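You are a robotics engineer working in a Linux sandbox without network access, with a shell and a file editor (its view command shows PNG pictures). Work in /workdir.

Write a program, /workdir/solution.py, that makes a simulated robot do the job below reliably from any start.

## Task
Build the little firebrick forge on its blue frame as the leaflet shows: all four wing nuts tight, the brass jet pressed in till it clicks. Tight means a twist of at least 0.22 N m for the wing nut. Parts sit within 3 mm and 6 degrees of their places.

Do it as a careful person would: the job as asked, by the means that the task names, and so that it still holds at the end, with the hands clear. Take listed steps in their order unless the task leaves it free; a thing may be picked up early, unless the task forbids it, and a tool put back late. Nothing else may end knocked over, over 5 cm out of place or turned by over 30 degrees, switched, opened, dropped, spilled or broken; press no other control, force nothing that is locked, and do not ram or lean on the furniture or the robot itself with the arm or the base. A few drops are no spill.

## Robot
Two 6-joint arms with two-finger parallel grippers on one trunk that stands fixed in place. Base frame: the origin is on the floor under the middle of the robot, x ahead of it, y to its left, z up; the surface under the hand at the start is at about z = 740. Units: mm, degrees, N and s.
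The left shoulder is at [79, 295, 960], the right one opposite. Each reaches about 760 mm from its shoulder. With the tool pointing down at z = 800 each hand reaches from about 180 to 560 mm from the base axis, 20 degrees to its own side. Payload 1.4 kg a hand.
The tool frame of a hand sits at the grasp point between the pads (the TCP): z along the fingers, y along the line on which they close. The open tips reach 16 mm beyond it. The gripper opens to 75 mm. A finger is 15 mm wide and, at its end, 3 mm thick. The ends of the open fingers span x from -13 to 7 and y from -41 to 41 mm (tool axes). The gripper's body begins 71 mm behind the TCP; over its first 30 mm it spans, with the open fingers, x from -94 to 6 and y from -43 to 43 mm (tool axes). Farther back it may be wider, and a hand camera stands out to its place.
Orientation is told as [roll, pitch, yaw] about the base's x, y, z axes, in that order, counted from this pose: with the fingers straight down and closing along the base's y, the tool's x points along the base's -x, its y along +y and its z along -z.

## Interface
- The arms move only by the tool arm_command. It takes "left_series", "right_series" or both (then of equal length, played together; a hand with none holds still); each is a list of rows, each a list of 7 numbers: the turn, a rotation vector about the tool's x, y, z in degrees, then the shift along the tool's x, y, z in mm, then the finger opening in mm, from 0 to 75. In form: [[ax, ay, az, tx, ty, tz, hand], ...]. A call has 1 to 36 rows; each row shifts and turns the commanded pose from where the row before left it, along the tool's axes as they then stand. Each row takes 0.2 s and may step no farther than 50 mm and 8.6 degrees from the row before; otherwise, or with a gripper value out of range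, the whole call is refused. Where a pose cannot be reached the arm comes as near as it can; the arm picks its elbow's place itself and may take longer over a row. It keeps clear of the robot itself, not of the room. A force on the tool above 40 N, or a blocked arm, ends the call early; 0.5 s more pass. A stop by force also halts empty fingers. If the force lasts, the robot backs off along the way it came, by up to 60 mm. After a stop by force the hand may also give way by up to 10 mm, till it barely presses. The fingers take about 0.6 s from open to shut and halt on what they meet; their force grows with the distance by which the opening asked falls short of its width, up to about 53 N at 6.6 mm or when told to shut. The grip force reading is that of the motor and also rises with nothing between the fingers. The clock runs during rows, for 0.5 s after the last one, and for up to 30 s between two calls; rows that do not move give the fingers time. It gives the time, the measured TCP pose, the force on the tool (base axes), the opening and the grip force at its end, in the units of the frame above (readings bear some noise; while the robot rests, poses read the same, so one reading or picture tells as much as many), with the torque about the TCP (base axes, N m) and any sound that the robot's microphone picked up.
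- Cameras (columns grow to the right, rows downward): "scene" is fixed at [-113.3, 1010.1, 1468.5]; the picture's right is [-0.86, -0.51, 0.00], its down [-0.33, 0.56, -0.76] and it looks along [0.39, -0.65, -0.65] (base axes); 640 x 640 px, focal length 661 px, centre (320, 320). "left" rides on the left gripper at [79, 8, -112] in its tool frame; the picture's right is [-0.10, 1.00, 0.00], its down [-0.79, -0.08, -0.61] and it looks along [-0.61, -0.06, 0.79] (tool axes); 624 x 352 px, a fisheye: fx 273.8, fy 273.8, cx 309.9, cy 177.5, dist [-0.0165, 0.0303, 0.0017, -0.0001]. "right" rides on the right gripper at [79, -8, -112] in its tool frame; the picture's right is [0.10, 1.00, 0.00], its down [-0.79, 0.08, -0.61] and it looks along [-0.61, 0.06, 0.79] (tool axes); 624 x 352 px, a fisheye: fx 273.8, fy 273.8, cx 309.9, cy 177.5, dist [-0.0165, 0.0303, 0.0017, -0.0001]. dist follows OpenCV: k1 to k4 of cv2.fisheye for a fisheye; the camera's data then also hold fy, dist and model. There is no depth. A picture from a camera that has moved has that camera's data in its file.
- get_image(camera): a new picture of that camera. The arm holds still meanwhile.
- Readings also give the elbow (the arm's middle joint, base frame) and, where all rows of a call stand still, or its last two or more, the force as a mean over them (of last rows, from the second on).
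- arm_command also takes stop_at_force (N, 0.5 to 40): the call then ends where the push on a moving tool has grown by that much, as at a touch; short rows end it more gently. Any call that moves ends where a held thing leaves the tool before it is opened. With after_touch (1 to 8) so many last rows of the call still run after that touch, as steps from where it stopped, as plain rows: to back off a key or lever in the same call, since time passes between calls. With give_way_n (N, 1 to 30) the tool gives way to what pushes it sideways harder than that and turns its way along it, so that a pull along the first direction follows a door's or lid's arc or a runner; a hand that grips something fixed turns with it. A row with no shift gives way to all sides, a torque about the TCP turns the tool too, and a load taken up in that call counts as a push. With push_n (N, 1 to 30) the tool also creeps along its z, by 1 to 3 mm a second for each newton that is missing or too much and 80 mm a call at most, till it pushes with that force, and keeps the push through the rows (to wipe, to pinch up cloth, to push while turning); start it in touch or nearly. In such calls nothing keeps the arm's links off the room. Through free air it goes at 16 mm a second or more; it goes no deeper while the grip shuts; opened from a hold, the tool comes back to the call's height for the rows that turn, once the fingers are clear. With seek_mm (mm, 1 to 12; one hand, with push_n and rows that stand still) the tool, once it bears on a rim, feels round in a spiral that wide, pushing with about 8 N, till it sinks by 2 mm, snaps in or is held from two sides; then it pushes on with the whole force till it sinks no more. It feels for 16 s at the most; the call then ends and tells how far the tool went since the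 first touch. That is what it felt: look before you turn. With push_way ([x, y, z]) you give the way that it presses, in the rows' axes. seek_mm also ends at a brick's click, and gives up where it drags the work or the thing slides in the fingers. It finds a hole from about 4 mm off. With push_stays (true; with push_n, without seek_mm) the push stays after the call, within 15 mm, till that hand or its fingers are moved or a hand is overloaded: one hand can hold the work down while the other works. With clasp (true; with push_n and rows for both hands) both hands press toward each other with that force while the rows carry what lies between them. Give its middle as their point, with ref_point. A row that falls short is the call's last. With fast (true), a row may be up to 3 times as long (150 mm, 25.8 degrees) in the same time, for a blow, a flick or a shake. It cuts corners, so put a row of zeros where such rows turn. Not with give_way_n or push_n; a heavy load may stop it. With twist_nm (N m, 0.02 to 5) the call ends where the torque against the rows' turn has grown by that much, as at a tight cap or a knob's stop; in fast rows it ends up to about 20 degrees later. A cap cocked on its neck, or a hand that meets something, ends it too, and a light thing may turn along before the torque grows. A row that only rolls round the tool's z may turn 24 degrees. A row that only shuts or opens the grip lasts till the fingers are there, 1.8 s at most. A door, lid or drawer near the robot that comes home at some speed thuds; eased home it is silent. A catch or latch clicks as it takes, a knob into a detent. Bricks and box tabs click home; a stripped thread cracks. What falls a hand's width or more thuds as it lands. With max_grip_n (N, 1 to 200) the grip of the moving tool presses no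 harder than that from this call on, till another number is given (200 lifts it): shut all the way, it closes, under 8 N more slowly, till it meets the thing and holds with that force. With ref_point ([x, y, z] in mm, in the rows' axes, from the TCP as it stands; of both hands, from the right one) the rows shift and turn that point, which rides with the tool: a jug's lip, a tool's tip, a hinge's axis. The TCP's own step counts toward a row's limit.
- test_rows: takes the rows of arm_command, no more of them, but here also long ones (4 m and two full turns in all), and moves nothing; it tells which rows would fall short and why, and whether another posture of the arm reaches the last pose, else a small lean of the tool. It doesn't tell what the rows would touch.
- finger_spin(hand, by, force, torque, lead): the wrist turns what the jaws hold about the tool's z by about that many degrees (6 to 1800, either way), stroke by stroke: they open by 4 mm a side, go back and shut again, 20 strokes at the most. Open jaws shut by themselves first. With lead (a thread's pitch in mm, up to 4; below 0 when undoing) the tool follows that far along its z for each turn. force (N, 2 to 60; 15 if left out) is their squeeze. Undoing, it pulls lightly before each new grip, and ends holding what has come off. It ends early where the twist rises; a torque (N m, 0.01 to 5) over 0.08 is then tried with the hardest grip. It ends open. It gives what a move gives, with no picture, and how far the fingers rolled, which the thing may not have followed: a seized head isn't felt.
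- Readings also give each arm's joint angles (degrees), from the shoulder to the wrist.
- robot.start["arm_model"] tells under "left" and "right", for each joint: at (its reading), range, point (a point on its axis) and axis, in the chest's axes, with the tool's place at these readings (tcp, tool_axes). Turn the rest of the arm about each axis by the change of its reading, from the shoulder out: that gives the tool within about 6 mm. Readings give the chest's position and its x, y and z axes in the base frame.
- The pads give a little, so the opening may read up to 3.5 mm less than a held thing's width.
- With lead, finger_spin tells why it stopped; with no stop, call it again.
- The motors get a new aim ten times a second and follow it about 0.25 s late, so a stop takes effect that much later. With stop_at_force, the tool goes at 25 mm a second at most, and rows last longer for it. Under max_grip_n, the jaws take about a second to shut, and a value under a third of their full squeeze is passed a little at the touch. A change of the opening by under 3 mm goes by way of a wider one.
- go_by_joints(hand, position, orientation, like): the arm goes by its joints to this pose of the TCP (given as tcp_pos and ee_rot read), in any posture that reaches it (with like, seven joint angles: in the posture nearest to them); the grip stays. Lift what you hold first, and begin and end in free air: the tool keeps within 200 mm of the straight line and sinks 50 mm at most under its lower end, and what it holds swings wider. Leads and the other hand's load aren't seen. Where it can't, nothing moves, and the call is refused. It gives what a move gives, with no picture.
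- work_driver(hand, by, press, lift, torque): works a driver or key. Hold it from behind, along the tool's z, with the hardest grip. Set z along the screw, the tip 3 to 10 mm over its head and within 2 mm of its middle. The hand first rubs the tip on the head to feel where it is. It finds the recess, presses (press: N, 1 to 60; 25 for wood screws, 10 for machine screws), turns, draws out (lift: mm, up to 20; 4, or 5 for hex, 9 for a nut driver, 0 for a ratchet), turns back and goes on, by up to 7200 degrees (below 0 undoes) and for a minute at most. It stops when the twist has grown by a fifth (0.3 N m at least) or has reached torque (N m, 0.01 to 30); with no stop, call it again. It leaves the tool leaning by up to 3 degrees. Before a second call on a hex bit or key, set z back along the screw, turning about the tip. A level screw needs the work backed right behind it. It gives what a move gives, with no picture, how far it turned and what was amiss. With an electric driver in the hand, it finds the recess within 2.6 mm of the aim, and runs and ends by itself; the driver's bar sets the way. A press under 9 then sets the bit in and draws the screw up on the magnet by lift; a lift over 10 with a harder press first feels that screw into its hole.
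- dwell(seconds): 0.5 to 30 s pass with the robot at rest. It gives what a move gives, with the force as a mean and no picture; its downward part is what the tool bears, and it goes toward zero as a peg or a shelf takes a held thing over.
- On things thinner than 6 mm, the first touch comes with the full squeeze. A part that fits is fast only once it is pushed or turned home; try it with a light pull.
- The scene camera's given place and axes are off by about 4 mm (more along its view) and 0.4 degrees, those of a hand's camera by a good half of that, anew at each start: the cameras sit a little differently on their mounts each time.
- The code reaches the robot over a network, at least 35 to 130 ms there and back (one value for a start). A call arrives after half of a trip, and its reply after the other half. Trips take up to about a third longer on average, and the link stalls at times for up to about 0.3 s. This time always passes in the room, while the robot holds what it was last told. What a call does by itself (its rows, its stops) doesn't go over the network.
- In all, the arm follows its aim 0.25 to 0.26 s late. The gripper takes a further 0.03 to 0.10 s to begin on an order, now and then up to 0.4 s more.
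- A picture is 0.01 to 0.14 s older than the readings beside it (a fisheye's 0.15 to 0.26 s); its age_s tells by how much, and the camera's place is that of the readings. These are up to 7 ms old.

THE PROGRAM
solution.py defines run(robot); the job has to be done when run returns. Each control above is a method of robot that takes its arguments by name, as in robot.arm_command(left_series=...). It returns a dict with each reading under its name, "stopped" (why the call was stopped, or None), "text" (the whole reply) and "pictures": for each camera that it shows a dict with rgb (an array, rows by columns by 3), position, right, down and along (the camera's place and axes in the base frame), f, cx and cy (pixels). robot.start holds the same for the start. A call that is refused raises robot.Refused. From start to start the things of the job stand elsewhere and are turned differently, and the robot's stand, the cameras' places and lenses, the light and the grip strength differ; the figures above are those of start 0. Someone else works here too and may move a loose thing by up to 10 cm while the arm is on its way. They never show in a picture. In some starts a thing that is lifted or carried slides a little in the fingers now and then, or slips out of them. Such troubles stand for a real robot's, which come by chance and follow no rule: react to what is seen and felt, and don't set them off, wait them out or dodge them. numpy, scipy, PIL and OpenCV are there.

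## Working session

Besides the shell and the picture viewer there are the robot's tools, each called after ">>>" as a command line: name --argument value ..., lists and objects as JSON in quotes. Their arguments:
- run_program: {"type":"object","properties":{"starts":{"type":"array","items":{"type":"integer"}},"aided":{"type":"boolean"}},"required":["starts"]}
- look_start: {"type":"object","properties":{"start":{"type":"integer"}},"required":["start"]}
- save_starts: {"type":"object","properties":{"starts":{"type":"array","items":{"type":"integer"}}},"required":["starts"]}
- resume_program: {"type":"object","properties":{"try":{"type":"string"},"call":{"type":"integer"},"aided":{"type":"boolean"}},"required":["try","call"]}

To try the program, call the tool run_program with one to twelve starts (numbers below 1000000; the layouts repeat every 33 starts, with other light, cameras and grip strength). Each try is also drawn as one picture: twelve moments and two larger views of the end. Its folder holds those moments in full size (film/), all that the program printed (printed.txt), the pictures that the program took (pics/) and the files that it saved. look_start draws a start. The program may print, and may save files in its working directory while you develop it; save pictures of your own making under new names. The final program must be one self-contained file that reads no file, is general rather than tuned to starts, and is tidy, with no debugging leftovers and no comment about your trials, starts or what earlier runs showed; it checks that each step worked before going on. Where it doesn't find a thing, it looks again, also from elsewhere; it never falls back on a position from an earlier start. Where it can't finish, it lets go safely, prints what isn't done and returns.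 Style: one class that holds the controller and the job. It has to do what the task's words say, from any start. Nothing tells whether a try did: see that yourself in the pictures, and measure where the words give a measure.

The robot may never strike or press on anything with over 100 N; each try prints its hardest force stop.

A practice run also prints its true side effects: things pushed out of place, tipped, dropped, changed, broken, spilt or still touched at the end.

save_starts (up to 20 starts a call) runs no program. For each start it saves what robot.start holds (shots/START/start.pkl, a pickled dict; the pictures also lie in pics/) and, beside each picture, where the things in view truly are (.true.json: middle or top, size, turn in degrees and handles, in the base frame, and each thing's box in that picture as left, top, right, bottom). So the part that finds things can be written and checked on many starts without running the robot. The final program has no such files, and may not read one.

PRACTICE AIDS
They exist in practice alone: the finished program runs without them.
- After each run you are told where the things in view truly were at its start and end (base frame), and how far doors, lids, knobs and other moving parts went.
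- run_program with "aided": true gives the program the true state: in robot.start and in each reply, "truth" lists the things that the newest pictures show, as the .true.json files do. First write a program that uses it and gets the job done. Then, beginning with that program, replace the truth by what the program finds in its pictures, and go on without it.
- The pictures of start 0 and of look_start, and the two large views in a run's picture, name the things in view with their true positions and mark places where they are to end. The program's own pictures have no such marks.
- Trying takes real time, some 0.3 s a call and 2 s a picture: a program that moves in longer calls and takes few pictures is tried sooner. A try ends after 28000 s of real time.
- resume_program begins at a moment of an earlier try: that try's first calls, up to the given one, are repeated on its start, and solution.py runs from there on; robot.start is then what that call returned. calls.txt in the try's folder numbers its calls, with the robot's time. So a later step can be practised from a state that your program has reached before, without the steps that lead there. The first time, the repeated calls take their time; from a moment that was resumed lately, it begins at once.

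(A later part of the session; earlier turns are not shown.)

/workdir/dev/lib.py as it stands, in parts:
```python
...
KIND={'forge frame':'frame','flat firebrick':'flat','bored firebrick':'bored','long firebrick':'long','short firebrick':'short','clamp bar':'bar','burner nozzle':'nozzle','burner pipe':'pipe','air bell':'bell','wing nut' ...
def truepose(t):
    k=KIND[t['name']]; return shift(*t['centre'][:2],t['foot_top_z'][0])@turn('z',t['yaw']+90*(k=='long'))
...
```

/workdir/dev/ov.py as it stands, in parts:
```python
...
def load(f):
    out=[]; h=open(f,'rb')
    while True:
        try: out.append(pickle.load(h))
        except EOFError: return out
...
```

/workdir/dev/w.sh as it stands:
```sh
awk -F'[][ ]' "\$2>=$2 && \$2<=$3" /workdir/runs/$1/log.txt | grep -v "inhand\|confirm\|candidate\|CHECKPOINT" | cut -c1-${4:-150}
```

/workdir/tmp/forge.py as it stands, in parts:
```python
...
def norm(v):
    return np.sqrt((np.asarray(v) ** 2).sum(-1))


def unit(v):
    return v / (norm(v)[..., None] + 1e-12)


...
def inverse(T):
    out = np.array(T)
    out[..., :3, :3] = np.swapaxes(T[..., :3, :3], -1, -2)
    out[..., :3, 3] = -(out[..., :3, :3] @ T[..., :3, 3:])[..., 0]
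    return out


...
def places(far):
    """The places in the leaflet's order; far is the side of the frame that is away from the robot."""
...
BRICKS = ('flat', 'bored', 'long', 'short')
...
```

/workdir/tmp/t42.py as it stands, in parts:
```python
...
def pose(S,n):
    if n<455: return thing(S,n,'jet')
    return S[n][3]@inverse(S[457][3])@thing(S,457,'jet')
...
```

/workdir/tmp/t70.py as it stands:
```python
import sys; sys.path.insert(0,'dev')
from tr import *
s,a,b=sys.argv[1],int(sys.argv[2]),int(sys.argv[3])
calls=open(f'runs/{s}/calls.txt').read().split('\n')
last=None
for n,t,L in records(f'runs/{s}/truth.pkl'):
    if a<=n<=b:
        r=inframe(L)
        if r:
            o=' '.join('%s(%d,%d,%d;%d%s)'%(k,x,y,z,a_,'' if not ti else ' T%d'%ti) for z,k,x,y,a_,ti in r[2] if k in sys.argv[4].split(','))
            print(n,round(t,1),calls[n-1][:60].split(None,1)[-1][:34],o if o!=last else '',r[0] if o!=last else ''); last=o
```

```bash
cd /workdir; sh dev/w.sh 050_start205 508 550 170 | cut -c1-150; python tmp/t70.py 050_start205 520 578 nut | cut -c1-100 | awk 'NR%2==0' | head -30; CROP=150,60,480,300 python dev/ov.py 050_start205 2 2 524 -560 560 578
```

```text
[508 690]   see bar 219 0.88 0.95
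[509 691]   settle 1 [ 1.2 -0.4  0.8] -0.09
[510 692]   grip 24.60
[512 694]   see bar 181 0.90 0.93
[512 694] BRING [368.8  26.  880.8] [46.6 38.5 70.8 60.1 10.  42.9]
[514 699]   see bar 177 0.89 0.96
[516 702]   see frame 23 0.67 0.90 bar 178 0.85 0.94
[516 702]   peck 20 [-0. -0.] -> [ 1.5 -0.9 19.5] [ 0.1 -0.3 -0.2] [-0.   0.6  0.2 -0.   0.2  0. ] ray [-0.7 -0.  -0.7]
[518 704]   see frame 52 0.67 0.89 bar 160 0.82 0.92
[518 704]   peck -2 [-0. -0.] -> [ 1.5 -1.7  1.4] [-0.2 -0.1 -0.1] [ 0.1  2.   0.6 -0.4  0.2  0.2] ray [-0.7 -0.  -0.7]
[521 708]   released 40.50
[522 708]   see frame 38 0.73 0.89 bar 202 0.81 0.99
[522 708] PUT bar [ 2.1 -1.9  2.2] [-0.4 -0.6  0.1] 0.81
[522 708] DONE bar [-0. -0.  0.]
[522 708] FETCH nut 11.42 [5, 10]
[522 708] PICK nut right [ 498.6 -108.   758.6] tilt 45 [ 4.  -0.   6.8] [ 14.5  66.8  57.8  64.9  42.9 100.6]
[524 714]   see frame 177 0.78 0.65 nut 152 0.72 0.67
[525 714]   settle 1 [ 1.7 -1.5 -5.5] -0.47
[527 716]   see frame 94 0.79 0.72 ? nut 157 0.64 0.52
[534 722]   settle 6 [ 2.8 -0.8  0.8] -0.11
[536 725]   grip 13.20
[538 727]   see frame 143 0.75 0.71 nut 122 0.75 0.68
[538 727] BRING [481.1 -52.8 897.2] [ 31.   21.7 103.1  12.4  -0.1  -0.3]
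[540 734]   see frame 71 0.66 0.64 nut 123 0.68 0.90
[542 736]   see frame 81 0.65 0.68 nut 117 0.72 0.92
[542 736]   peck 2.90 [0. 0.] -> [-4.3  2.   6.3] [-0.1 -0.2  0. ] [-0.3  1.2  0.9  0.6  0.3  0.2] ray [-0.5  0.8 -0.3]
[544 739]   see frame 74 0.66 0.63 nut 113 0.69 0.92
[544 739]   peck 2.90 [ 2.2 -0.7] -> [-1.8 -0.9  5.9] [ 0.9  0.2 -0. ] [-0.3  1.5  0.4  0.9  0.3  0.1] ray [-0.5  0.8 -0.3]
[546 742]   see frame 75 0.70 0.65 nut 111 0.73 0.91
[546 742]   peck 2.90 [ 3.7 -1.1] -> [0.4 0.1 5.3] [1.1 0.3 0. ] [-0.2  1.4  0.4  1.2  0.1 -0.1] ray [-0.5  0.8 -0.3]
[548 744]   see frame 74 0.65 0.67 nut 106 0.70 0.93
[548 744]   peck 2.90 [ 3.6 -0.3] -> [-0.5  1.4  4.6] [ 1.3  0.4 -0. ] [-0.2  1.4  0.3  1.4  0.1 -0. ] ray [-0.5  0.8 -0.3]
[550 747]   see frame 72 0.68 0.62 nut 110 0.66 0.91
[550 747]   peck 2.90 [ 3.1 -1.3] -> [0.1 0.3 5.6] [ 1.   0.2 -0. ] [-0.1  1.5  0.4  0.6  0.2  0.1] ray [-0.5  0.8 -0.3]
521 708.2 708.2 s arm_command  
523 713.5 713.5 s arm_command  
525 714.5 714.5 s arm_command  
527 716.0 716.1 s get_image  
529 717.8 717.8 s arm_command  
531 719.3 719.3 s arm_command  
533 720.8 720.8 s arm_command  
535 723.9 723.9 s arm_command  
537 726.7 726.7 s arm_command  
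539 733.5 733.5 s arm_command nut(80,53,196;-60 T1) [424.0, 32.0]
541 736.4 736.4 s arm_command nut(79,55,173;-60) [424.0, 32.0]
543 739.2 739.2 s arm_command nut(81,52,172;-59 T1) [424.0, 32.0]
545 741.8 741.8 s arm_command nut(83,53,172;-59 T1) [424.0, 32.0]
547 744.3 744.3 s arm_command  
549 747.1 747.1 s arm_command nut(84,51,173;-59 T1) [424.0, 32.0]
551 749.8 749.8 s arm_command nut(88,49,173;-58) [424.0, 32.0]
553 752.3 752.3 s arm_command nut(86,52,173;-58) [424.0, 32.0]
555 755.0 755.0 s arm_command nut(87,49,173;-58) [424.0, 32.0]
557 757.6 757.6 s arm_command nut(87,50,173;-58) [424.0, 32.0]
559 760.1 760.1 s arm_command nut(85,51,173;-58) [424.0, 32.0]
561 762.6 762.6 s arm_command nut(84,49,173;-58 T2) [424.0, 32.0]
563 765.1 765.1 s arm_command nut(83,50,173;-58 T2) [424.0, 32.0]
565 767.7 767.7 s arm_command  
567 770.5 770.5 s arm_command nut(85,47,173;-58 T2) [424.0, 32.0]
569 773.0 773.0 s arm_command nut(83,53,172;-58) [424.0, 32.0]
571 776.0 776.0 s arm_command nut(86,48,173;-58 T1) [424.0, 32.0]
573 778.6 778.6 s arm_command nut(84,52,173;-58) [424.0, 32.0]
575 781.1 781.1 s arm_command nut(87,50,173;-58) [424.0, 32.0]
577 783.6 783.6 s arm_command nut(90,44,170;-58 T1) [424.0, 32.0]
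```

View /workdir/tmp/m.png

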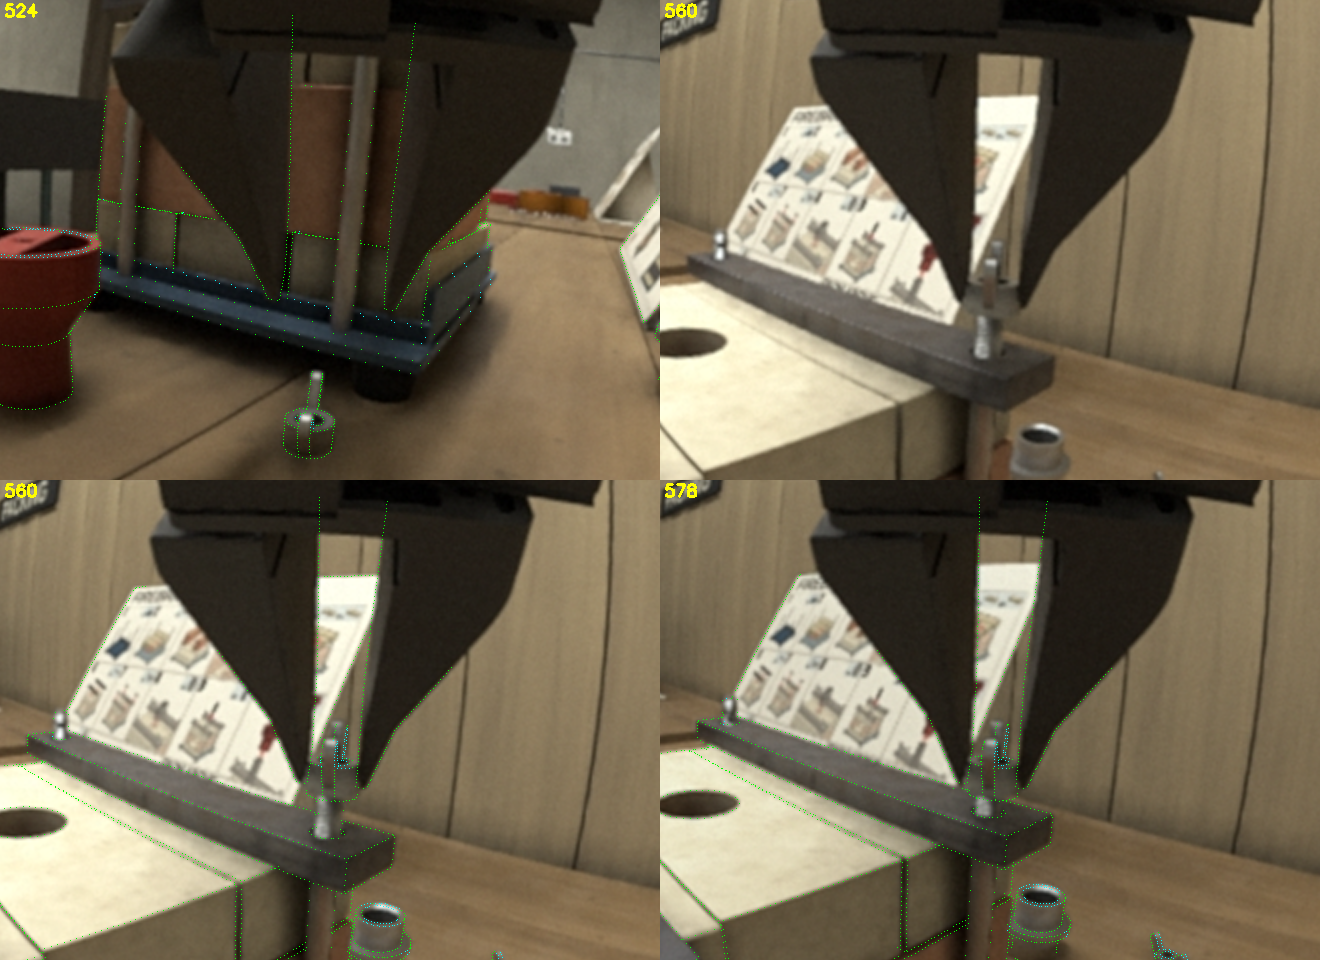

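```bash
cd /workdir
cat > tmp/t83.py <<'E'
import sys,re; sys.path.insert(0,'/workdir/dev')
from ov import *
np.set_printoptions(precision=1,suppress=True,linewidth=200)
def vecs(l): return [np.array(x.split(),float) for x in re.findall(r'\[([^\]]*)\]',l)]
out={}
for f in sorted(glob.glob('/workdir/runs/0[45][790]_*/log.txt')):
    if f[14:17]=='040': continue
    run=f.split('/')[3]; T={n:t for n,_,t in load(f[:-7]+'truth.pkl')}
    kind=None; P=[]
    for l in open(f):
        if 'CHECKPOINT held' in l: kind=l.split()[4]; P=[]
        if '  peck' in l and kind: P.append(vecs(l))
        if ('PUT' in l or 'SETBACK' in l) and kind and P:
            if kind in('nut','jet','nozzle'):
                rz=P[0][5][2]; first=next((i for i,p in enumerate(P) if p[2][2]<{'nut':3.5,'jet':9,'nozzle':20}[kind]),len(P)-1)
                ray=unit(P[0][5][:2])
                out.setdefault(kind,[]).append((rz,first+1,P[first][2][:2]@ray,np.median([p[2][2] for p in P[:first]]) if first else np.nan))
            kind=None
for k,v in out.items():
    v=np.array(v); print(k)
    for rz in sorted(set(v[:,0])):
        w=v[v[:,0]==rz]; print(' ',rz,len(w),'pecks',w[:,1].astype(int)); print('     seat off along ray',w[:,2]); print('     touch h',w[:,3])
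E
python tmp/t83.py
```

```text
nut
  -1.0 3 pecks [1 2 2]
     seat off along ray [ 0.8 -0.1 -0.1]
     touch h [nan 7.1 4.8]
  -0.9 3 pecks [1 1 1]
     seat off along ray [1.2 0.8 0.5]
     touch h [nan nan nan]
  -0.7 13 pecks [1 1 1 1 1 9 1 1 1 1 1 3 1]
     seat off along ray [-0.5 -0.6 -0.3 -0.8 -0.9 -2.6 -1.1 -0.7 -0.2 -0.5  0.4 -0.7 -0.2]
     touch h [nan nan nan nan nan 7.8 nan nan nan nan nan 6.  nan]
  -0.6 28 pecks [ 1  1  1  4 19  3  1  1  1  1  1  1  1  3  1  3  1  2  2  1  1  1  3  2  2  4  1  1]
     seat off along ray [-0.6 -0.9  0.2 -1.1 -1.9 -0.6 -0.2 -0.9 -1.3 -0.4  0.1 -1.  -0.5 -1.5 -0.4  0.2 -0.4 -0.8  0.7  0.4  0.  -0.6 -1.4  0.   0.3 -0.3 -1.  -1.3]
     touch h [nan nan nan 5.2 6.8 5.2 nan nan nan nan nan nan nan 6.5 nan 6.7 nan 6.9 6.  nan nan nan 7.  3.9 6.6 5.9 nan nan]
  -0.5 24 pecks [ 2  1  1  1 36  6  1  4  1  1  3  1  1  1  1  1  1  5  1  1  1  1  1  1]
     seat off along ray [-0.9  0.   0.4  0.3  1.7 -3.1  0.1 -1.  -2.1 -0.5 -1.1 -0.2 -0.2 -0.  -1.2  0.8 -0.9 -0.7  0.2  1.2 -0.5  1.8  0.3 -0.7]
     touch h [7.  nan nan nan 6.9 7.3 nan 6.1 nan nan 5.2 nan nan nan nan nan nan 6.7 nan nan nan nan nan nan]
  -0.4 7 pecks [1 1 2 1 1 1 5]
     seat off along ray [ 0.6 -0.7  1.1 -0.6 -0.8 -0.6 -0.8]
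     touch h [nan nan 7.7 nan nan nan 6.3]
  -0.3 3 pecks [ 3  1 19]
     seat off along ray [-1.5 -1.9 -7.3]
     touch h [7.4 nan 5.5]
  -0.1 4 pecks [12  1  8 11]
     seat off along ray [-2.1  0.   1.2 -3.7]
     touch h [6.9 nan 6.  7.4]
nozzle
  -0.8 1 pecks [1]
     seat off along ray [-2.1]
     touch h [nan]
  -0.7 11 pecks [1 5 1 2 2 1 1 1 4 1 1]
     seat off along ray [-1.5  1.1  0.3  0.2 -1.8 -1.6 -1.2 -2.2  0.4 -1.  -1.7]
     touch h [ nan 21.6  nan 23.2 22.4  nan  nan  nan 22.9  nan  nan]
  -0.6 2 pecks [2 2]
     seat off along ray [-0.4 -1. ]
     touch h [24.3 23.6]
  -0.5 1 pecks [1]
     seat off along ray [-2.5]
     touch h [nan]
  -0.4 3 pecks [36 36  1]
     seat off along ray [-1.   1.6 -1.1]
     touch h [23.3 23.4  nan]
  -0.3 3 pecks [ 1 36  1]
     seat off along ray [-2.5  0.5 -0.6]
     touch h [nan 24. nan]
  -0.2 5 pecks [ 1 36 36 36  1]
     seat off along ray [-5.1  3.8 -0.6 -0.4 -3.7]
     touch h [ nan 23.2 24.2 24.3  nan]
jet
  -1.0 1 pecks [1]
     seat off along ray [0.4]
     touch h [nan]
  -0.6 8 pecks [2 1 1 1 2 3 2 1]
     seat off along ray [ 1.5  1.5 -1.  -4.  -1.8  0.2  0.5 -1.9]
     touch h [ 9.3  nan  nan  nan 14.1 12.6 13.   nan]
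  -0.5 4 pecks [1 1 1 2]
     seat off along ray [ 0.9  0.6 -0.3 -2.8]
     touch h [nan nan nan 14.]
  -0.2 3 pecks [1 1 1]
     seat off along ray [ 0.4 -0.4 11. ]
     touch h [nan nan nan]
  -0.1 1 pecks [6]
     seat off along ray [-2.9]
     touch h [12.7]
  0.1 1 pecks [1]
     seat off along ray [-3.2]
     touch h [nan]
```

```bash
cd /workdir; for r in 050_start198 050_start191 050_start203 050_start195 050_start205; do echo "== $r"; grep -B9 "SETBACK.*not in the hand" runs/$r/log.txt | grep -v "candidate\|confirm" | cut -c1-150; done
```

```text
== 050_start198
[995 1918] CHECKPOINT part 16, nozzle 04:46:34 155
[995 1918] FETCH nozzle 20.06 [12, 8]
[995 1918] PICK nozzle left [ 228.8 -281.2  788.6] tilt 52 [-0.9 -4.9 37.9] [-68.5  58.   75.9  -0.6 -21.6 -17.2]
[997 1924]   see nozzle 293 0.72 0.79
[998 1925]   settle 1 [-0.8 -1.  -1.8] -0.26
[1000 1926]   see nozzle 293 0.69 0.75
[1005 1931]   settle 5 [0.1 0.1 1.1] -0.12
[1007 1934]   grip 30.10
[1008 1936] stop stopped in row 5 (left hand): the held thing left the tool; the commanded pose is now the measured one
[1009 1937] SETBACK part 16, nozzle the nozzle is not in the hand
--
[1016 1943]   see frame 37 0.73 0.79 ~
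[1016 1943] CHECKPOINT part 16, nozzle 04:47:05 157
[1016 1943] FETCH nozzle 25.00 [12, 8]
[1016 1943] PICK nozzle left [ 224.9 -276.8  829. ] tilt 45 [-0.7 -3.9 37.4] [-69.2  56.2  64.7  20.  -20.6 -22.4]
[1018 1945]   see ~ nozzle! 289 0.15 0.56
[1019 1946]   settle 1 [-1.6  0.9 -4. ] -0.20
[1021 1947]   see ~ nozzle! 294 0.16 0.77
[1026 1952]   settle 5 [ 1.   0.3 -0.4] 0.15
[1028 1957]   grip 0.00
[1028 1957] SETBACK part 16, nozzle the nozzle is not in the hand
--
[1035 1962]   see nozzle 82 0.88 0.92
[1035 1962] CHECKPOINT part 16, nozzle 04:47:30 157
[1035 1962] FETCH nozzle 24.13 [12, 8]
[1035 1962] PICK nozzle right [ 221.  -289.3  830. ] tilt 19 [-0.1  0.7 35.4] [ -1.2  -7.  147.6  47.1  19.8 100.1]
[1038 1973]   see frame 136 0.83 0.68 ~ nozzle! 268 0.30 0.39
[1038 1973]   settle 0 [ 0.8  2.1 -3.5] 0.60
[1040 1975]   see frame 134 0.86 0.73 ~ nozzle! 273 0.29 0.40
[1040 1975]   settle 0 [1.7 0.4 0.7] -0.04
[1042 1979]   grip 0.00
[1042 1979] SETBACK part 16, nozzle the nozzle is not in the hand
== 050_start191
[38 66]   see frame 272 0.84 0.85 long 195 0.87 0.94
[38 66] PARK nozzle [ 305. -170.] 25.14 0.00 -> 0.00
[38 66] PICK nozzle right [311.2 -33.  790.8] tilt 10 [-0.5 -0.4 34.5] [ 46.5  34.4 105.3  31.6  -1.8  -5.2]
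[40 71]   see frame 79 0.58 0.89 nozzle 268 0.70 0.71
[41 72]   settle 1 [ 0.4  0.  -0.4] -0.35
[43 73]   see frame 41 0.89 0.92 nozzle 269 0.69 0.62
[43 73]   settle 0 [0.3 1.1 0.1] 0.25
[45 77]   grip 30.00
[46 80] stop stopped in row 5 (right hand): the held thing left the tool; the commanded pose is now the measured one
[47 80] SETBACK setting the frame up the nozzle is not in the hand
== 050_start203
[84 150]   see short 214 0.85 0.86
[84 150] PARK bell [ 455. -170.] 25.14 0.00 -> 0.00
[84 150] PICK bell right [411.3 -50.3 790.3] tilt 10 [-0.5 -0.4 34. ] [36.3 44.6 86.6 38.   1.3  7.5]
[87 160]   see frame 126 0.84 0.94 bell 292 0.87 0.99
[89 162]   settle 2 [2.2 1.6 2.6] -0.07
[91 164]   see frame 47 0.79 0.93 bell 302 0.85 0.99
[91 164]   settle 0 [-0.2  0.6  0.9] 0.23
[93 167]   grip 46.10
[94 170] stop stopped in row 6 (right hand): the held thing left the tool; the commanded pose is now the measured one
[95 170] SETBACK setting the frame up the bell is not in the hand
== 050_start195
[145 254] DONE flat [-1.8  0.2 -0.1]
[145 254] CHECKPOINT part 2, flat 03:47:56 64
[145 254] FETCH flat 18.96 [40, 37]
[145 254] PICK flat left [545.  404.4 773.1] tilt 10 [-12.7  -0.   17. ] [12.  57.4 66.1 42.6  0.3 -4.9]
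[147 260]   see flat 256 0.86 0.99
[148 261]   settle 1 [-1.5  1.  -2.8] 0.11
[149 263]   settle 0 [0.1 1.4 0.2] 0.06
[150 264]   grip 54.70
[151 267] stop stopped in row 6 (left hand): the held thing left the tool; the commanded pose is now the measured one
[152 268] SETBACK part 2, flat the flat is not in the hand
--
[738 1306] DONE nut [ 0.1 -0.1 -3. ]
[738 1306] CHECKPOINT part 15, nut 04:25:28 140
[738 1306] FETCH nut 11.99 [12, 7]
[738 1306] PICK nut right [457.  -72.4 758.7] tilt 45 [4.  0.  6.8] [ 20.8  44.9 104.3   6.9  38.5  52.2]
[740 1312]   see frame 176 0.83 0.82 nut 73 0.70 0.48
[743 1314]   settle 3 [0.8 1.9 3.1] 0.21
[745 1316]   see flat! 30 0.31 0.00 ? nut 153 0.72 0.63
[752 1322]   settle 6 [-3.6 -1.9  0.4] -0.20
[754 1324]   grip 2.30
[754 1324] SETBACK part 15, nut the nut is not in the hand
== 050_start205
[305 431]   see frame 138 0.68 0.47 short 112 0.84 0.88
[306 432]   settle 1 [-0.5 -2.5 -4. ] -0.37
[308 433]   see frame 149 0.72 0.52 short 104 0.81 0.69
[308 433]   settle 0 [ 0.2 -0.2 -0.8] 0.38
[309 435]   grip 37.50
[311 436]   see frame 146 0.66 0.50 short 102 0.68 0.68
[311 436]   inhand [-0.1 -0.   0.1  0.   0.1 -0. ]
[311 436] BRING [486.2  30.2 791.5] [-25.5  50.5  64.2  54.6 -25.3 -60.3]
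[312 439] stop stopped in row 3 (left hand): the held thing left the tool; the commanded pose is now the measured one
[313 439] SETBACK part 6, short the short is not in the hand
```

```bash
cd /workdir; sh dev/w.sh 050_start198 1009 1016 170 | cut -c1-150 | tail -12; sh dev/w.sh 050_start198 1029 1035 170 | cut -c1-150 | tail -12; sh dev/w.sh 050_start198 1043 1062 170 | cut -c1-150 | grep -v "candid\|confirm" | head -20; cat src/e_filter.py | sed -n 200,276p
```

```text
[1009 1937] SETBACK part 16, nozzle the nozzle is not in the hand
[1013 1941]   see ~ nozzle! 292 0.10 0.58
[1016 1943]   see frame 37 0.73 0.79 ~
[1016 1943] FETCH nozzle 25.00 [12, 8]
[1016 1943] PICK nozzle left [ 224.9 -276.8  829. ] tilt 45 [-0.7 -3.9 37.4] [-69.2  56.2  64.7  20.  -20.6 -22.4]
[1032 1960]   see ~ nozzle! 287 0.16 0.59
[1035 1962]   see nozzle 82 0.88 0.92
[1035 1962] FETCH nozzle 24.13 [12, 8]
[1035 1962] PICK nozzle right [ 221.  -289.3  830. ] tilt 19 [-0.1  0.7 35.4] [ -1.2  -7.  147.6  47.1  19.8 100.1]
[1045 1981]   see frame 254 0.79 0.76
[1049 1985]   see frame 159 0.82 0.67 ~ nozzle! 270 0.27 0.34
[1049 1985] LOST nozzle 10 [ 221.  -285.9  778.7]
[1049 1985] SEARCH nozzle [ 220.8 -285.5  740. ]
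[1052 1996]   see
[1052 1996] SEARCH nozzle [ 220.8 -285.5  740. ]
[1055 2005]   see frame 70 0.79 0.71
[1055 2005] FOUND nozzle [ 225.  -280.6  740. ] 0.00 0.79 50
[1057 2010]   see frame 16 0.72 0.77 nozzle 264 0.82 0.97
[1057 2010] FETCH nozzle 20.42 [12, 8]
[1057 2010] PICK nozzle left [ 226.2 -273.6  789.8] tilt 44 [-0.7 -3.9 37.4] [-69.4  59.5  67.3  14.5 -19.  -20.3]
[1060 2020]   see nozzle 288 0.77 0.82
[1061 2021]   settle 1 [ 1.8 -1.3 -3. ] -0.24

    def make_view(self, arm, picture):
        """A picture together with the robot's state and the colours as against the table's."""
        camera = self.camera(arm)[0]
        view = Record(arm=arm, rgb=np.ascontiguousarray(picture['rgb']), lens=make_lens(picture),
                      reply=self.reply, aims=[a.aim for a in self.arms])
        self.place_view(view)
        pixels = np.mgrid[:view.lens.size[0]:8, :view.lens.size[1]:8].reshape(2, -1).T
        pixels = pixels[in_picture(view.lens, pixels)]
        ways = rays(view.lens, pixels)
        spots = ways * ((TABLE_Z - camera[2, 3]) / np.minimum(ways @ camera[2, :3], -.01))[:, None]
        bare = (self.table_margin(apply(camera, spots)) > 0) & ~hidden(spots, self.blockers(view))
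        logs = np.log(view.rgb + np.float32(6))
        tones = cv2.blur(logs, (3, 3))[pixels[bare, 1], pixels[bare, 0]]
        if len(tones) > 40 or arm.wood is None:
            warmth = tones[:, 0] - tones[:, 2]
            wood = np.median(tones[warmth >= np.percentile(warmth, 60)], 0)
            for _ in range(3):
                likeness = np.exp(-.5 * norm((tones - wood) @ TONE_AXES / (.25, .04, .06)) ** 2)
                wood = np.average(tones, 0, likeness + 1e-9)
            arm.wood = wood if arm.wood is None else (arm.wood + wood) / 2
        cells = ((logs - np.float32(arm.wood)) @ TONE_AXES - TONE_LOW) / TONE_STEP
        view.tones = (np.rint(cells).clip(0, TONE_CELLS - 1)
                      @ np.float32([TONE_CELLS ** 2, TONE_CELLS, 1])).astype(np.uint16)
        return view

    def place_view(self, view):
        arm = view.arm
        view.camera = self.camera(arm)[0]
        view.robot = ([(*body, 1.) for body in self.hand_bodies(arm.tool, arm.opening)]
                      + [(*body, 5.) for body in self.arm_bodies(self.other(arm))]
                      + [(TRUNK, np.eye(4), -13.)])

    def table_margin(self, points):
        """How far the points lie inside the table's edges."""
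        x, y, table = points[..., 0], points[..., 1], self.table
        return np.min([x - table.front, table.back - x, y - table.right, table.left - y], 0)

    def blockers(self, view, *but):
        """All that can hide something in this view, in the camera's axes."""
        bodies = view.robot + [(SHAPES[t.kind], self.where(t), -.8)
                               for t in self.things if t not in but]
        back = inverse(view.camera)
        return [(form, back @ T, grow) for form, T, grow in bodies]

    def sight_fingers(self, view):
        """Learns from the own fingers how the camera sits on the hand."""
        arm = view.arm
        for side, form in FINGERS.items():
            camera, G = self.camera(arm)
            finger_pose = shift(y=side * arm.opening / 2)
            M = inverse(camera) @ arm.tool @ finger_pose
            G = adjoint(inverse(finger_pose)) @ self.gain(arm) - adjoint(inverse(M)) @ G
            fit = fit_edges(view, form, M, G @ self.covariance @ G.T + 9 * PICTURE_NOISE, [])
            if fit and fit.met > .5:
                self.learn(G, fit.information, fit.pull, 9 * PICTURE_NOISE)

    def sight(self, view, thing, doubt=0 * SHOVE, enough=.45):
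        """Fits a thing in a view and learns from it. Gives the fit, or None if out of sight."""
        self.place_view(view)
        form, M = SHAPES[thing.kind], inverse(view.camera) @ self.where(thing)
        middle, held = apply(M, form.centre), thing.parent in self.arms
        if norm(middle) > 18 * form.radius or middle[2] < -form.radius:
            return None
        G = self.gain(thing) - adjoint(inverse(M)) @ self.camera(view.arm)[1]
        size_doubt = (7 / form.radius) ** 2 if held else .4 / form.radius
        ray = np.r_[inverse(M)[:3, 3] - form.centre, 0, 0, 0] * size_doubt
        before, noise = self.covariance.copy(), PICTURE_NOISE + np.outer(ray, ray)
        self.unsettle(thing, doubt)
        fit = fit_edges(view, form, M, G @ self.covariance @ G.T + noise, self.blockers(view, thing))
        if fit:
            fit.good &= fit.met > enough
        if fit and fit.good and (not held or fit.shown > .4):
            self.learn(G, fit.information, fit.pull, noise)
        else:
            self.covariance = before
        return fit
```

```bash
cd /workdir; cat > tmp/t84.py <<'E'
import sys; sys.path.insert(0,'/workdir/dev')
from ov import *
np.set_printoptions(precision=1,suppress=True,linewidth=170)
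for f in sorted(glob.glob('/workdir/runs/0[45][790]_*/seen.pkl')):
    if f[14:17]=='040': continue
    run=f.split('/')[3]; prev=None
    ck=[(int(l.split()[0][1:]),' '.join(l.split()[3:-2])) for l in open(f[:-8]+'log.txt') if 'CHECKPOINT part' in l]
    for s in load(f):
        th=s[5]; F=[T for k,T in th if k=='frame']
        if not F: continue
        cur=[(k,(inverse(F[0])@T)[:3,3]) for k,T in th if k in BRICKS]
        if prev and len(prev)==len(cur):
            for (k,a),(k2,b) in zip(prev,cur):
                if k==k2 and norm(a[:2])<75 and abs(a[2]-b[2])<2.5 and min(abs(a[2]-np.array([20,52,109])))<2 and 6<norm(a-b)<40: print(run,s[0],k,a,b,[c[1] for c in ck if c[0]<=s[0]][-1:])
        prev=cur
E
python tmp/t84.py; grep -n "def unsettle" -A14 src/e_filter.py; grep -n "def add_thing" -A14 src/e_filter.py; grep -n "^SHOVE\|^NUDGE\|^SLIP\|^WOBBLE" src/*.py
```

```text
047_start102 199 flat [ -1.  -12.2  20.4] [-0.4 -6.1 20.5] ['part 3, flat']
047_start102 199 flat [  0.2 -67.3  20.1] [  0.1 -61.2  20.1] ['part 3, flat']
047_start102 302 short [  5.4  62.9 108.4] [ -2.9  63.5 110.4] ['part 6, short']
047_start105 165 flat [ -0.3 -65.9  20.1] [  0.1 -59.3  20.1] ['part 3, flat']
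047_start119 159 flat [  0.2 -11.7  20.3] [-0.1 -3.3 20.3] ['part 3, flat']
047_start119 159 flat [ -0.9 -66.5  20.2] [  0.1 -58.2  20.2] ['part 3, flat']
047_start127 1020 flat [-0.4 -0.7 20.3] [-0.2  7.6 20.3] ['part 19, jet']
049_start141 170 flat [  0.2 -68.6  20. ] [ -0.5 -62.4  19.9] ['part 3, flat']
049_start141 170 flat [ -0.9 -13.2  20.2] [-1.3 -7.  20.2] ['part 3, flat']
049_start158 1217 bored [ -2.8   1.8 109.6] [  1.4  16.1 109.6] ['part 16, nozzle']
049_start158 1231 flat [ -0.1  55.2 109.6] [ -1.5  71.4 109.7] ['part 16, nozzle']
049_start160 411 flat [  0.2 -56.1 109.3] [ -4.2 -51.8 109.4] ['part 11, bar']
049_start160 878 long [53.4 -0.3 52. ] [56.4 -9.  51.9] ['part 16, nozzle']
049_start160 948 long [56.7 -9.1 52. ] [57.2 -0.1 52. ] ['part 19, jet']
049_start160 980 bored [  0.4  -0.8 109.3] [ -3.9   9.6 109.5] ['part 19, jet']
049_start160 1262 bored [  0.3   8.9 109.6] [ -0.2  -0.7 109.6] ['part 19, jet']
050_start191 697 flat [  1.3 -51.4  19.7] [  0.2 -57.5  19.7] ['part 14, nut']
050_start196 1035 flat [  0.3  55.8 109.4] [  0.3  71.5 109.4] ['part 15, nut']
171:    def unsettle(self, thing, doubt):
172-        """Adds doubt about a thing: in the tool's axes if it is held, else in the base's."""
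173-        level = shift(*SHAPES[thing.kind].centre)
174-        level[:3, :3] = self.where(thing)[:3, :3].T
175-        A = adjoint(inverse(thing.pose) @ shift(z=10) if thing.parent in self.arms else level)
176-        A = np.diag(thing.freedom) @ A
177-        self.covariance[np.ix_(thing.slots, thing.slots)] += A @ doubt @ A.T
178-
179-    def attach(self, thing, parent):
180-        """From now on the thing moves with the parent: an arm, another thing or None."""
181-        pose = inverse(self.where(parent)) @ self.where(thing) if parent else self.where(thing)
182-        G = self.gain(thing) - adjoint(inverse(pose)) @ self.gain(parent)
183-        self.covariance[thing.slots] = G @ self.covariance
184-        self.covariance[:, thing.slots] = self.covariance @ G.T
185-        thing.pose, thing.parent = pose, parent
157:    def add_thing(self, kind, pose, doubt):
158-        thing = next(thing for thing in self.kit if thing.kind == kind and thing not in self.things)
159-        thing.fit = None
160-        self.things.append(thing)
161-        self.put(thing, pose, doubt)
162-        return thing
163-
164-    def put(self, thing, pose, doubt, parent=None):
165-        """Forgets where a thing was and takes it to be at this pose on its parent."""
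166-        thing.pose, thing.parent, thing.misses = pose, parent, 0
167-        thing.doubt, thing.freedom = np.zeros((6, 6)), np.ones(6)
168-        self.covariance[thing.slots] = self.covariance[:, thing.slots] = 0
169-        self.unsettle(thing, doubt)
170-
171-    def unsettle(self, thing, doubt):
src/e_filter.py:24:SHOVE, NUDGE, WOBBLE = spread(3, .05, .03, 3), spread(1, .02, .01, 1), spread(.6, .1, 1, 1)
src/e_filter.py:25:SLIP = np.diag(np.square([4, .3, 4, 2 * DEG, 8 * DEG, 2 * DEG]))
```

```bash
cd /workdir; python dev/tr.py 049_start160 '[400,411,430,900]' | cut -c1-330; cat > dev/end.py <<'E'
# end.py RUN : final true offsets from places (aided runs), last sighting of each
import sys; sys.path.insert(0,'/workdir/dev')
from ov import *
for f in sorted(glob.glob(f'/workdir/runs/{sys.argv[1]}_*/truth.pkl')):
    last={}; F=None
    for n,t,tr in load(f):
        tr=tr if isinstance(tr,list) else [x for v in tr.values() for x in (v if isinstance(v,list) else v['things'])]
        for x in tr:
            if x['name']=='forge frame': F=truepose(x)
        for x in tr:
            k=KIND.get(x['name'])
            if k and F is not None:
                P=inverse(F)@truepose(x)
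                for i,p in enumerate(places(1)):
                    if p.kind==k and norm((P-p.pose)[:2,3])<22 and abs(P[2,3]-p.pose[2,3])<9: last[i]=(k,(P-p.pose)[:3,3],n)
    print(f.split('/')[3],' '.join('%s%.1f'%(k[:2],norm(d[:2]))+('(z%.0f)'%(d[2]+6.5) if k=='nut' else '')+('!' if norm(d[:2])>2.4 else '') for i,(k,d,n) in sorted(last.items())))
E
python dev/end.py 047;python dev/end.py 049; python dev/end.py 050
```

```text
400 563 [396.0, -14.0] -90.0 flat(-1,54,36;0) flat(0,-56,36;-1) flat(0,-1,36;-1) long(-56,0,80;0) long(56,-1,80;-1) short(1,64,80;0) bored(-1,0,125;0) flat(0,-57,125;-2) flat(0,55,125;0) bar(1,54,146;0)
411 576 [396.0, -14.0] -90.0 flat(-1,54,36;0) flat(0,-56,36;-1) flat(0,-1,36;-1) long(-56,0,80;0) long(56,-1,80;-1) short(1,64,80;0) bored(-1,0,125;0) flat(0,-57,125;-2) flat(0,55,125;0) bar(1,54,146;0)
430 606 [396.0, -14.0] -90.0 flat(-1,54,36;0) flat(0,-56,36;-1) flat(0,-1,36;-1) long(-56,0,80;0) long(56,-1,80;-1) short(1,64,80;0) bored(-1,0,125;0) flat(0,-57,125;-2) flat(0,55,125;0) bar(-1,-55,146;0) bar(1,54,146;0)
900 1637 [395.0, -14.0] -90.0 flat(-1,55,36;-1) flat(0,-55,36;-1) flat(0,0,36;-1) long(-56,1,80;0) long(56,0,80;-1) short(1,65,80;-1) bored(0,-1,125;-1) flat(-1,-56,125;-2) flat(0,57,125;0) nozzle(1,-1,140;-40) bar(-2,-54,146;0) bar(1,55,146;-1) nut(-81,56,159;-86) pipe(2,-2,186;70 T2)
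047_start102 fl1.4 fl0.0 fl0.5 lo0.4 lo1.7 sh1.3 fl1.1 bo1.0 fl0.5 ba0.9 ba1.4 nu0.2(z0) nu1.2(z-1) nu0.9(z0) nu0.8(z-1) no1.4 pi1.4 be1.4
047_start105 fl1.0 fl1.0 fl0.5 lo0.4 lo1.2 sh0.5 fl0.5 bo2.0 fl2.0 ba2.3 ba1.4 nu1.2(z0) nu0.6(z-1) nu0.6(z-1) no2.0 pi2.2 be1.0
047_start110 fl0.1 fl1.0 fl0.6 lo2.0 lo1.3 sh0.7 fl1.2 bo0.0 fl1.0 ba1.1 ba1.1 nu0.2(z-1) nu0.8(z0) nu0.4(z0) nu1.0(z7) no2.8! pi2.8! be2.8!
047_start113 fl1.4 fl1.0 fl1.1 lo0.4 lo0.4 sh1.2 fl1.5 bo1.4 fl1.1 ba1.0 ba1.0 nu1.2(z0) nu0.4(z0) nu0.4(z0) no1.0 pi1.0 be1.0
047_start119 fl0.5 fl1.4 fl1.5 lo0.4 lo0.8 sh0.9 fl1.7 bo1.0 fl1.5 ba1.5 ba0.5 nu1.2(z0) nu0.6(z-1) nu1.2(z0) nu0.7(z-1) no0.0 pi0.0 be1.0
047_start127 fl2.0 fl1.4 fl0.5 lo0.4 lo1.2 sh1.5 fl0.5 bo1.0 fl1.5 ba2.2 ba1.0 nu1.1(z0) nu0.4(z-1) nu1.2(z0) nu0.4(z-1) no1.0 pi1.0 be1.0
049_start139 fl1.0 fl0.0 fl0.5 lo2.4 lo1.9 sh15.8! fl1.1 bo1.0 fl1.1 ba1.0 ba1.0 nu1.2(z-1) nu1.2(z0) no1.4 pi1.4 be1.4
049_start141 fl1.4 fl2.2 fl0.5 lo1.7 lo1.4 sh0.5 fl1.1 bo1.0 fl1.1 ba1.0 ba2.0 nu1.1(z0) nu0.4(z-1) no1.4 pi1.4 be1.4
049_start142 fl1.0 fl1.0 fl0.5 lo1.2 lo1.2 sh1.8 fl1.8 bo1.0 fl1.5 ba1.0 ba1.4 nu1.4(z0) nu1.0(z-1) no1.4 pi2.0 be1.0
049_start148 fl1.4 fl1.0 fl1.1 lo0.6 lo3.3! sh2.2 fl2.0 bo1.0 fl1.8 ba1.4 ba1.0 nu1.0(z-1) nu1.0(z0) no1.0 pi1.0 be1.0
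049_start151 fl1.4 fl1.4 fl1.1 lo1.1 lo1.4 sh1.0 fl1.1 bo1.4 fl0.5 ba1.0 ba1.0 nu1.0(z-1) no2.2 pi2.0 be2.0
049_start158 fl0.2 fl2.0 fl2.2 lo1.3 lo1.3 sh2.5! fl0.9 bo5.1! fl0.4 ba1.1 ba1.2 nu0.4(z0) nu0.7(z0) no2.2
049_start160 fl1.0 fl0.0 fl0.5 lo0.4 lo1.1 sh1.8 fl1.5 bo0.0 fl1.1 ba1.0 ba2.2 nu1.4(z-1) nu1.0(z0) no1.0 pi1.4 be1.0
049_start162 fl0.9 fl13.0! fl21.6! lo1.2 lo1.2 sh1.3 fl1.1 bo2.0 fl1.0 ba1.9 ba1.1 nu0.8(z0) nu0.8(z0) no2.0 pi1.0 be2.0
049_start163 fl2.2 fl12.0!
049_start165 fl1.0 fl1.0 fl1.1 lo2.1 lo1.2 sh2.0 fl2.7! bo1.4 fl1.8 ba1.0 ba1.4 nu1.2(z0) nu0.6(z-1) no1.4 pi1.4
049_start166 fl1.4 fl1.4 fl0.5 lo1.7 lo2.6! sh1.8 fl2.5! bo0.0 fl1.1 ba1.0 ba1.0 nu0.4(z0) nu1.2(z0) no1.4 pi0.0 be0.0
049_start170 fl1.4
050_start191 fl0.0 fl1.4 fl0.5 lo1.9 lo1.1 sh2.2 fl1.1 bo1.0 fl2.0 ba1.0 ba1.4 nu1.1(z0) nu1.0(z0)
050_start195 fl1.0 fl1.4 fl0.5 lo2.0 lo0.6 sh1.3 fl2.0 bo0.0 fl0.5 ba1.0 ba1.1 nu0.8(z0) nu1.2(z0) nu1.2(z0) nu0.8(z0) no2.2 pi2.2 be2.0
050_start196 fl1.0 fl1.0 fl1.1 lo1.2 lo2.1 sh0.9 fl0.5 bo1.0 fl0.5 ba1.1 ba1.4 nu0.9(z0) nu0.8(z0) no1.0 pi1.0 be2.0
050_start198 fl1.1 fl0.0 fl1.2 lo0.4 lo0.4 sh1.5 fl1.5 bo1.0 fl1.5 ba1.5 ba1.0 nu1.6(z0) nu0.9(z-1) no1.4 pi1.4 be1.4
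050_start203 fl1.9 fl2.2 fl1.8 lo1.7 lo1.7 sh0.9 fl1.5 bo1.0 fl0.5 ba0.1 ba1.1 nu0.2(z0) no1.0 pi1.0 be1.0
050_start205 fl1.4 fl1.4 fl0.5 lo1.2 lo1.2 sh1.0 fl2.1 bo2.0 fl0.5 ba1.4 ba1.4 nu13.4(z10)!
```

```bash
cd /workdir; for r in 047_start110 047_start105 049_start151 050_start195 050_start196 050_start203 050_start198; do echo "== $r"; awk '/CHECKPOINT part 16/{p=1} /CHECKPOINT part 18/{p=0} p' runs/$r/log.txt | grep "PICK\|peck\|PUT\|DONE" | cut -c1-75 | sed 's/^\[[0-9]* [0-9]*\]//' | tail -16; done
```

```text
== 047_start110
 PICK nozzle right [ 612.2 -132.9  791.1] tilt 28 [ 1.6  0.6 36.1
   peck 20.70 [0.7 0.6] -> [ 3.   1.6 21.5] [ 0.4 -0.4  0. ] [ 0.
   peck -2 [0.7 0.6] -> [ 1.   0.  21.7] [ 0.1 -0.7 -0. ] [ 0.   
   peck 20.70 [-1.3 -0.2] -> [ 1.8  1.6 21.8] [ 1.3 -1.4  0. ] [ 
   peck 20.70 [-2.3 -1.6] -> [ 0.1  0.4 20.6] [ 0.3 -0.2 -0. ] [ 
   peck -2 [-2.3 -1.6] -> [-0.9 -0.6 -1.5] [-0.8  0.8  0. ] [-0.2
 PUT nozzle [ 0.6  1.3 -0.5] [-0.1  0.5  0. ] 0.75
 DONE nozzle [2.  2.2 1. ]
 PICK pipe right [ 418.5 -305.8  827.2] tilt 20 [ 0.7  0.  56.9] 
   peck 17 [2.8 2.1] -> [ 0.2 -0.2 16.5] [-0.2  0.2  0. ] [ 0.1 
   peck -2 [2.8 2.1] -> [1.3 0.6 0.1] [ 1.1 -1.2  0. ] [ 0.2  1.
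 PUT pipe [ 3.1  1.7 -0.2] [ 1.7 -1.7 -0. ] 0.82
 DONE pipe [3.2 2.6 1.3]
== 047_start105
 PICK nozzle right [ 619.7 -240.   791.1] tilt 28 [ 1.8 -0.  36.1
   peck 20.70 [-0.9 -0.6] -> [ 0.9 -3.1 24.3] [0.4 1.2 0. ] [ 0. 
   peck 20.70 [-1.7  1.5] -> [ 0.4 -0.2 16.5] [-0.6 -0.3  0. ] [-
   peck -2 [-1.7  1.5] -> [ 1.2 -0.5  0.9] [-2.  -1.8  0. ] [-0.1
 PUT nozzle [-0.4  0.8  0.3] [-0.2  0.2 -0. ] 0.71
 DONE nozzle [-1.6  0.5  0.6]
 PICK pipe right [ 304.8 -306.3  826.8] tilt 20 [ 0.7 -0.  56.9] 
   peck 17 [-1.7  0.2] -> [-0.   0.7 12.4] [-0.7  0.3 -0. ] [ 0.
   peck -2 [-1.7  0.2] -> [-1.1  1.4 -0.6] [0.5 0.7 0. ] [ 0.2  
 PUT pipe [ 0.3  0.  -1.3] [-0.8 -0.4 -0. ] 0.81
 DONE pipe [-1.2  0.4  0.9]
== 049_start151
   peck 20.70 [ 1.  -0.1] -> [-0.6  1.9 18.4] [0.  0.2 0. ] [-0.
   peck -2 [ 1.  -0.1] -> [-0.1  1.2 -1.1] [-0.   0.3  0. ] [-0.
   peck -1 [-0.1 -0.2] -> [ 2.5 -1.  -2.1] [-1.1 -1.7 -0. ] [-0.
   peck -1 [-1.7  0.3] -> [ 1.4  0.  -0.8] [-0.7 -0.5  0. ] [-0.
 PUT nozzle [-0.6  0.3 -0.3] [-2.  -0.1  0. ] 0.73
 DONE nozzle [-2.9  1.8  0.7]
 PICK pipe right [ 312.7 -240.8  826.8] tilt 28 [ 1.6  0.6 57.6]
   peck 17 [-2.4  2.4] -> [ 0.5  0.6 17.6] [-0.3 -0.1 -0. ] [-0.
   peck -2 [-2.4  2.4] -> [0.5 0.1 0.2] [-0.4 -0.  -0. ] [-0.2  
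   peck -1 [ 0.4 -0.5] -> [ 1.1 -0.4  0.2] [-0.1  0.3 -0. ] [-0.
   peck -1 [ 1.1 -1.4] -> [ 1.  -0.2  0.4] [0.2 0.5 0. ] [-0.2  
   peck -1 [ 1.6 -2.3] -> [ 1.  -0.3  0.2] [0.1 0.4 0. ] [-0.2  
   peck -1 [ 2. -3.] -> [ 0.9 -0.4  0.2] [0.2 0.7 0. ] [-0.2  0.
   peck -1 [ 2.3 -3. ] -> [ 0.9 -0.3  0.3] [ 0.3  0.5 -0. ] [-0.
 PUT pipe [-1.7  0.5 -0.5] [0.1 1.5 0. ] 0.84
 DONE pipe [-0.   1.6  1. ]
== 050_start195
 PICK nozzle right [ 392.1 -339.4  791.2] tilt 20 [ 0.7 -0.  35.4
   peck 20.70 [0.2 0.5] -> [ 0.1 -1.7 16.3] [-0.3 -0.1  0. ] [-0.
   peck -2 [0.2 0.5] -> [ 0.3 -1.7 -1.2] [-0.7 -0.   0. ] [-0.1  
   peck -1 [-0.1  0.3] -> [-1.2 -0.2 -0.4] [ 1.1  1.8 -0. ] [ 0. 
 PUT nozzle [ 0.6 -1.1 -0. ] [ 0.2  0.3 -0. ] 0.78
 DONE nozzle [ 1.1 -1.   0.3]
 PICK pipe right [ 361.9 -261.8  826.7] tilt 28 [ 1.8 -0.  57.6] 
   peck 17 [ 1.2 -1.1] -> [-0.3  0.4 16.8] [-0.1  0.1 -0. ] [ 0. 
   peck -2 [ 1.2 -1.1] -> [-0.8  1.   1.1] [0.2 0.3 0. ] [ 0.1  0
   peck -1 [-0.2  0.1] -> [-0.8  0.8  1. ] [ 0.1  0.1 -0. ] [ 0. 
 PUT pipe [ 1.8 -0.4  0.2] [-0.1 -0.3  0. ] 0.84
 DONE pipe [ 2.3 -1.2  0.9]
== 050_start196
 PICK nozzle right [669.3  19.3 787.1] tilt 60 [ 4.7  3.9 38.3] 
   peck 20.70 [-0.6 -0.2] -> [ 2.4 -3.  13.5] [-1.9 -2.1 -0. ] [
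   peck -2 [-0.6 -0.2] -> [-1.4  1.   0.2] [ 0.3  0.2 -0. ] [ 0.
 PUT nozzle [-1.8  0.   0.2] [-0.9 -0.6 -0. ] 0.70
 DONE nozzle [0.8 0.5 0.4]
 PICK pipe left [ 300.9 -162.   826.6] tilt 20 [ 0.3 -0.6 56.9] 
   peck 17 [1.4 0.6] -> [ 0.6  0.4 12.5] [ 0.2  0.1 -0. ] [-0.  
   peck -2 [1.4 0.6] -> [ 0.8  0.6 -1. ] [ 0.2 -0.3 -0. ] [ 0.  
   peck -1 [-0.5 -0.1] -> [ 0.4  0.9 -0.9] [ 0.3 -0.3 -0. ] [-0.
   peck -1 [-1.5 -0. ] -> [ 0.5  0.9 -0.9] [ 0.1 -0.4 -0. ] [ 0.
   peck -1 [-2.5  0.3] -> [ 0.6  0.8 -0.8] [ 0.  -0.7 -0. ] [ 0.
   peck -1 [-3.   0.7] -> [ 0.5  0.9 -0.7] [ 0.1 -0.7 -0. ] [ 0.
   peck -1 [-3.   1.1] -> [ 0.5  1.4 -0.8] [ 0.1 -0.6  0. ] [ 0.
 PUT pipe [ 0.2  1.1 -0.4] [ 0.7 -0.5  0. ] 0.81
 DONE pipe [ 0.6 -1.5  0.7]
== 050_start203
 PICK nozzle right [ 544.3 -119.9  791.3] tilt 20 [ 0.6  0.2 35.
   peck 20.70 [-0.4  0.9] -> [-1.1  1.3 15.7] [ 0.8 -0.1 -0. ] [
   peck -2 [-0.4  0.9] -> [ 0.1  0.3 -0.4] [-1.4 -0.8  0. ] [ 0.
   peck -1 [ 0.1 -0.2] -> [ 0.3  0.7 -1. ] [0.2 0.5 0. ] [-0.1  
   peck -1 [ 0.5 -1.2] -> [ 1.3 -0.5 -1. ] [0.  0.3 0. ] [-0.2  
 PUT nozzle [ 0.8 -0.5 -0.5] [-0.6  0.1 -0. ] 0.76
 DONE nozzle [-0.3  1.1  0.8]
 PICK pipe left [ 348.8 -139.8  827. ] tilt 20 [ 0.3 -0.6 56.9] 
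   peck 17 [0.  1.2] -> [-1.3  0.  12.9] [-0.1 -0.6 -0. ] [ 0.3 
   peck -2 [0.  1.2] -> [-1.5 -0.1 -0.7] [-0.3 -0.1 -0. ] [ 0.4 
   peck -1 [ 0.3 -0.2] -> [-0.6 -0.4 -0.7] [-0.2 -0.3  0. ] [ 0.
   peck -1 [ 0.9 -0.8] -> [-0.8 -0.9 -0.7] [-0.2 -0.1 -0. ] [ 0.
   peck -1 [ 1.5 -1.1] -> [-0.4 -0.5 -0.7] [ 0.  -0.3  0. ] [ 0.
 PUT pipe [ 1.5  0.3 -1.1] [ 0.5 -0.9  0. ] 0.82
 DONE pipe [0.1 1.3 1.1]
== 050_start198
 PICK nozzle left [ 228.8 -281.2  788.6] tilt 52 [-0.9 -4.9 37.9]
 PICK nozzle left [ 224.9 -276.8  829. ] tilt 45 [-0.7 -3.9 37.4
 PICK nozzle right [ 221.  -289.3  830. ] tilt 19 [-0.1  0.7 35.
 PICK nozzle left [ 226.2 -273.6  789.8] tilt 44 [-0.7 -3.9 37.4
   peck 20.70 [-1.2 -0.2] -> [-0.9 -0.6 14.2] [ 0.6 -0.4  0. ] [
   peck -2 [-1.2 -0.2] -> [-0.3  0.3  0. ] [ 0.1  0.  -0. ] [-0.
   peck -1 [0.4 0. ] -> [ 0.1  0.9 -0. ] [ 0.   0.3 -0. ] [-0.1 
   peck -1 [ 1.4 -0.3] -> [1.4 0.9 0. ] [ 0.1  0.2 -0. ] [-0.1  
 PUT nozzle [ 0.5 -0.1  0.1] [-0.9  0.8  0. ] 0.80
 DONE nozzle [-0.5  0.2  0.4]
 PICK pipe left [ 304.3 -142.6  826.9] tilt 20 [ 0.3 -0.6 56.9] 
   peck 17 [-0.2  0. ] -> [ 0.4 -0.4 17. ] [ 0.2 -0.1 -0. ] [ 0.
   peck -2 [-0.2  0. ] -> [ 0.3 -0.5  0.1] [ 0.2 -0.1  0. ] [ 0.
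 PUT pipe [-0.1 -0.8 -0.2] [-0.   0.2 -0. ] 0.84
 DONE pipe [-0.  -0.3  0.7]
```

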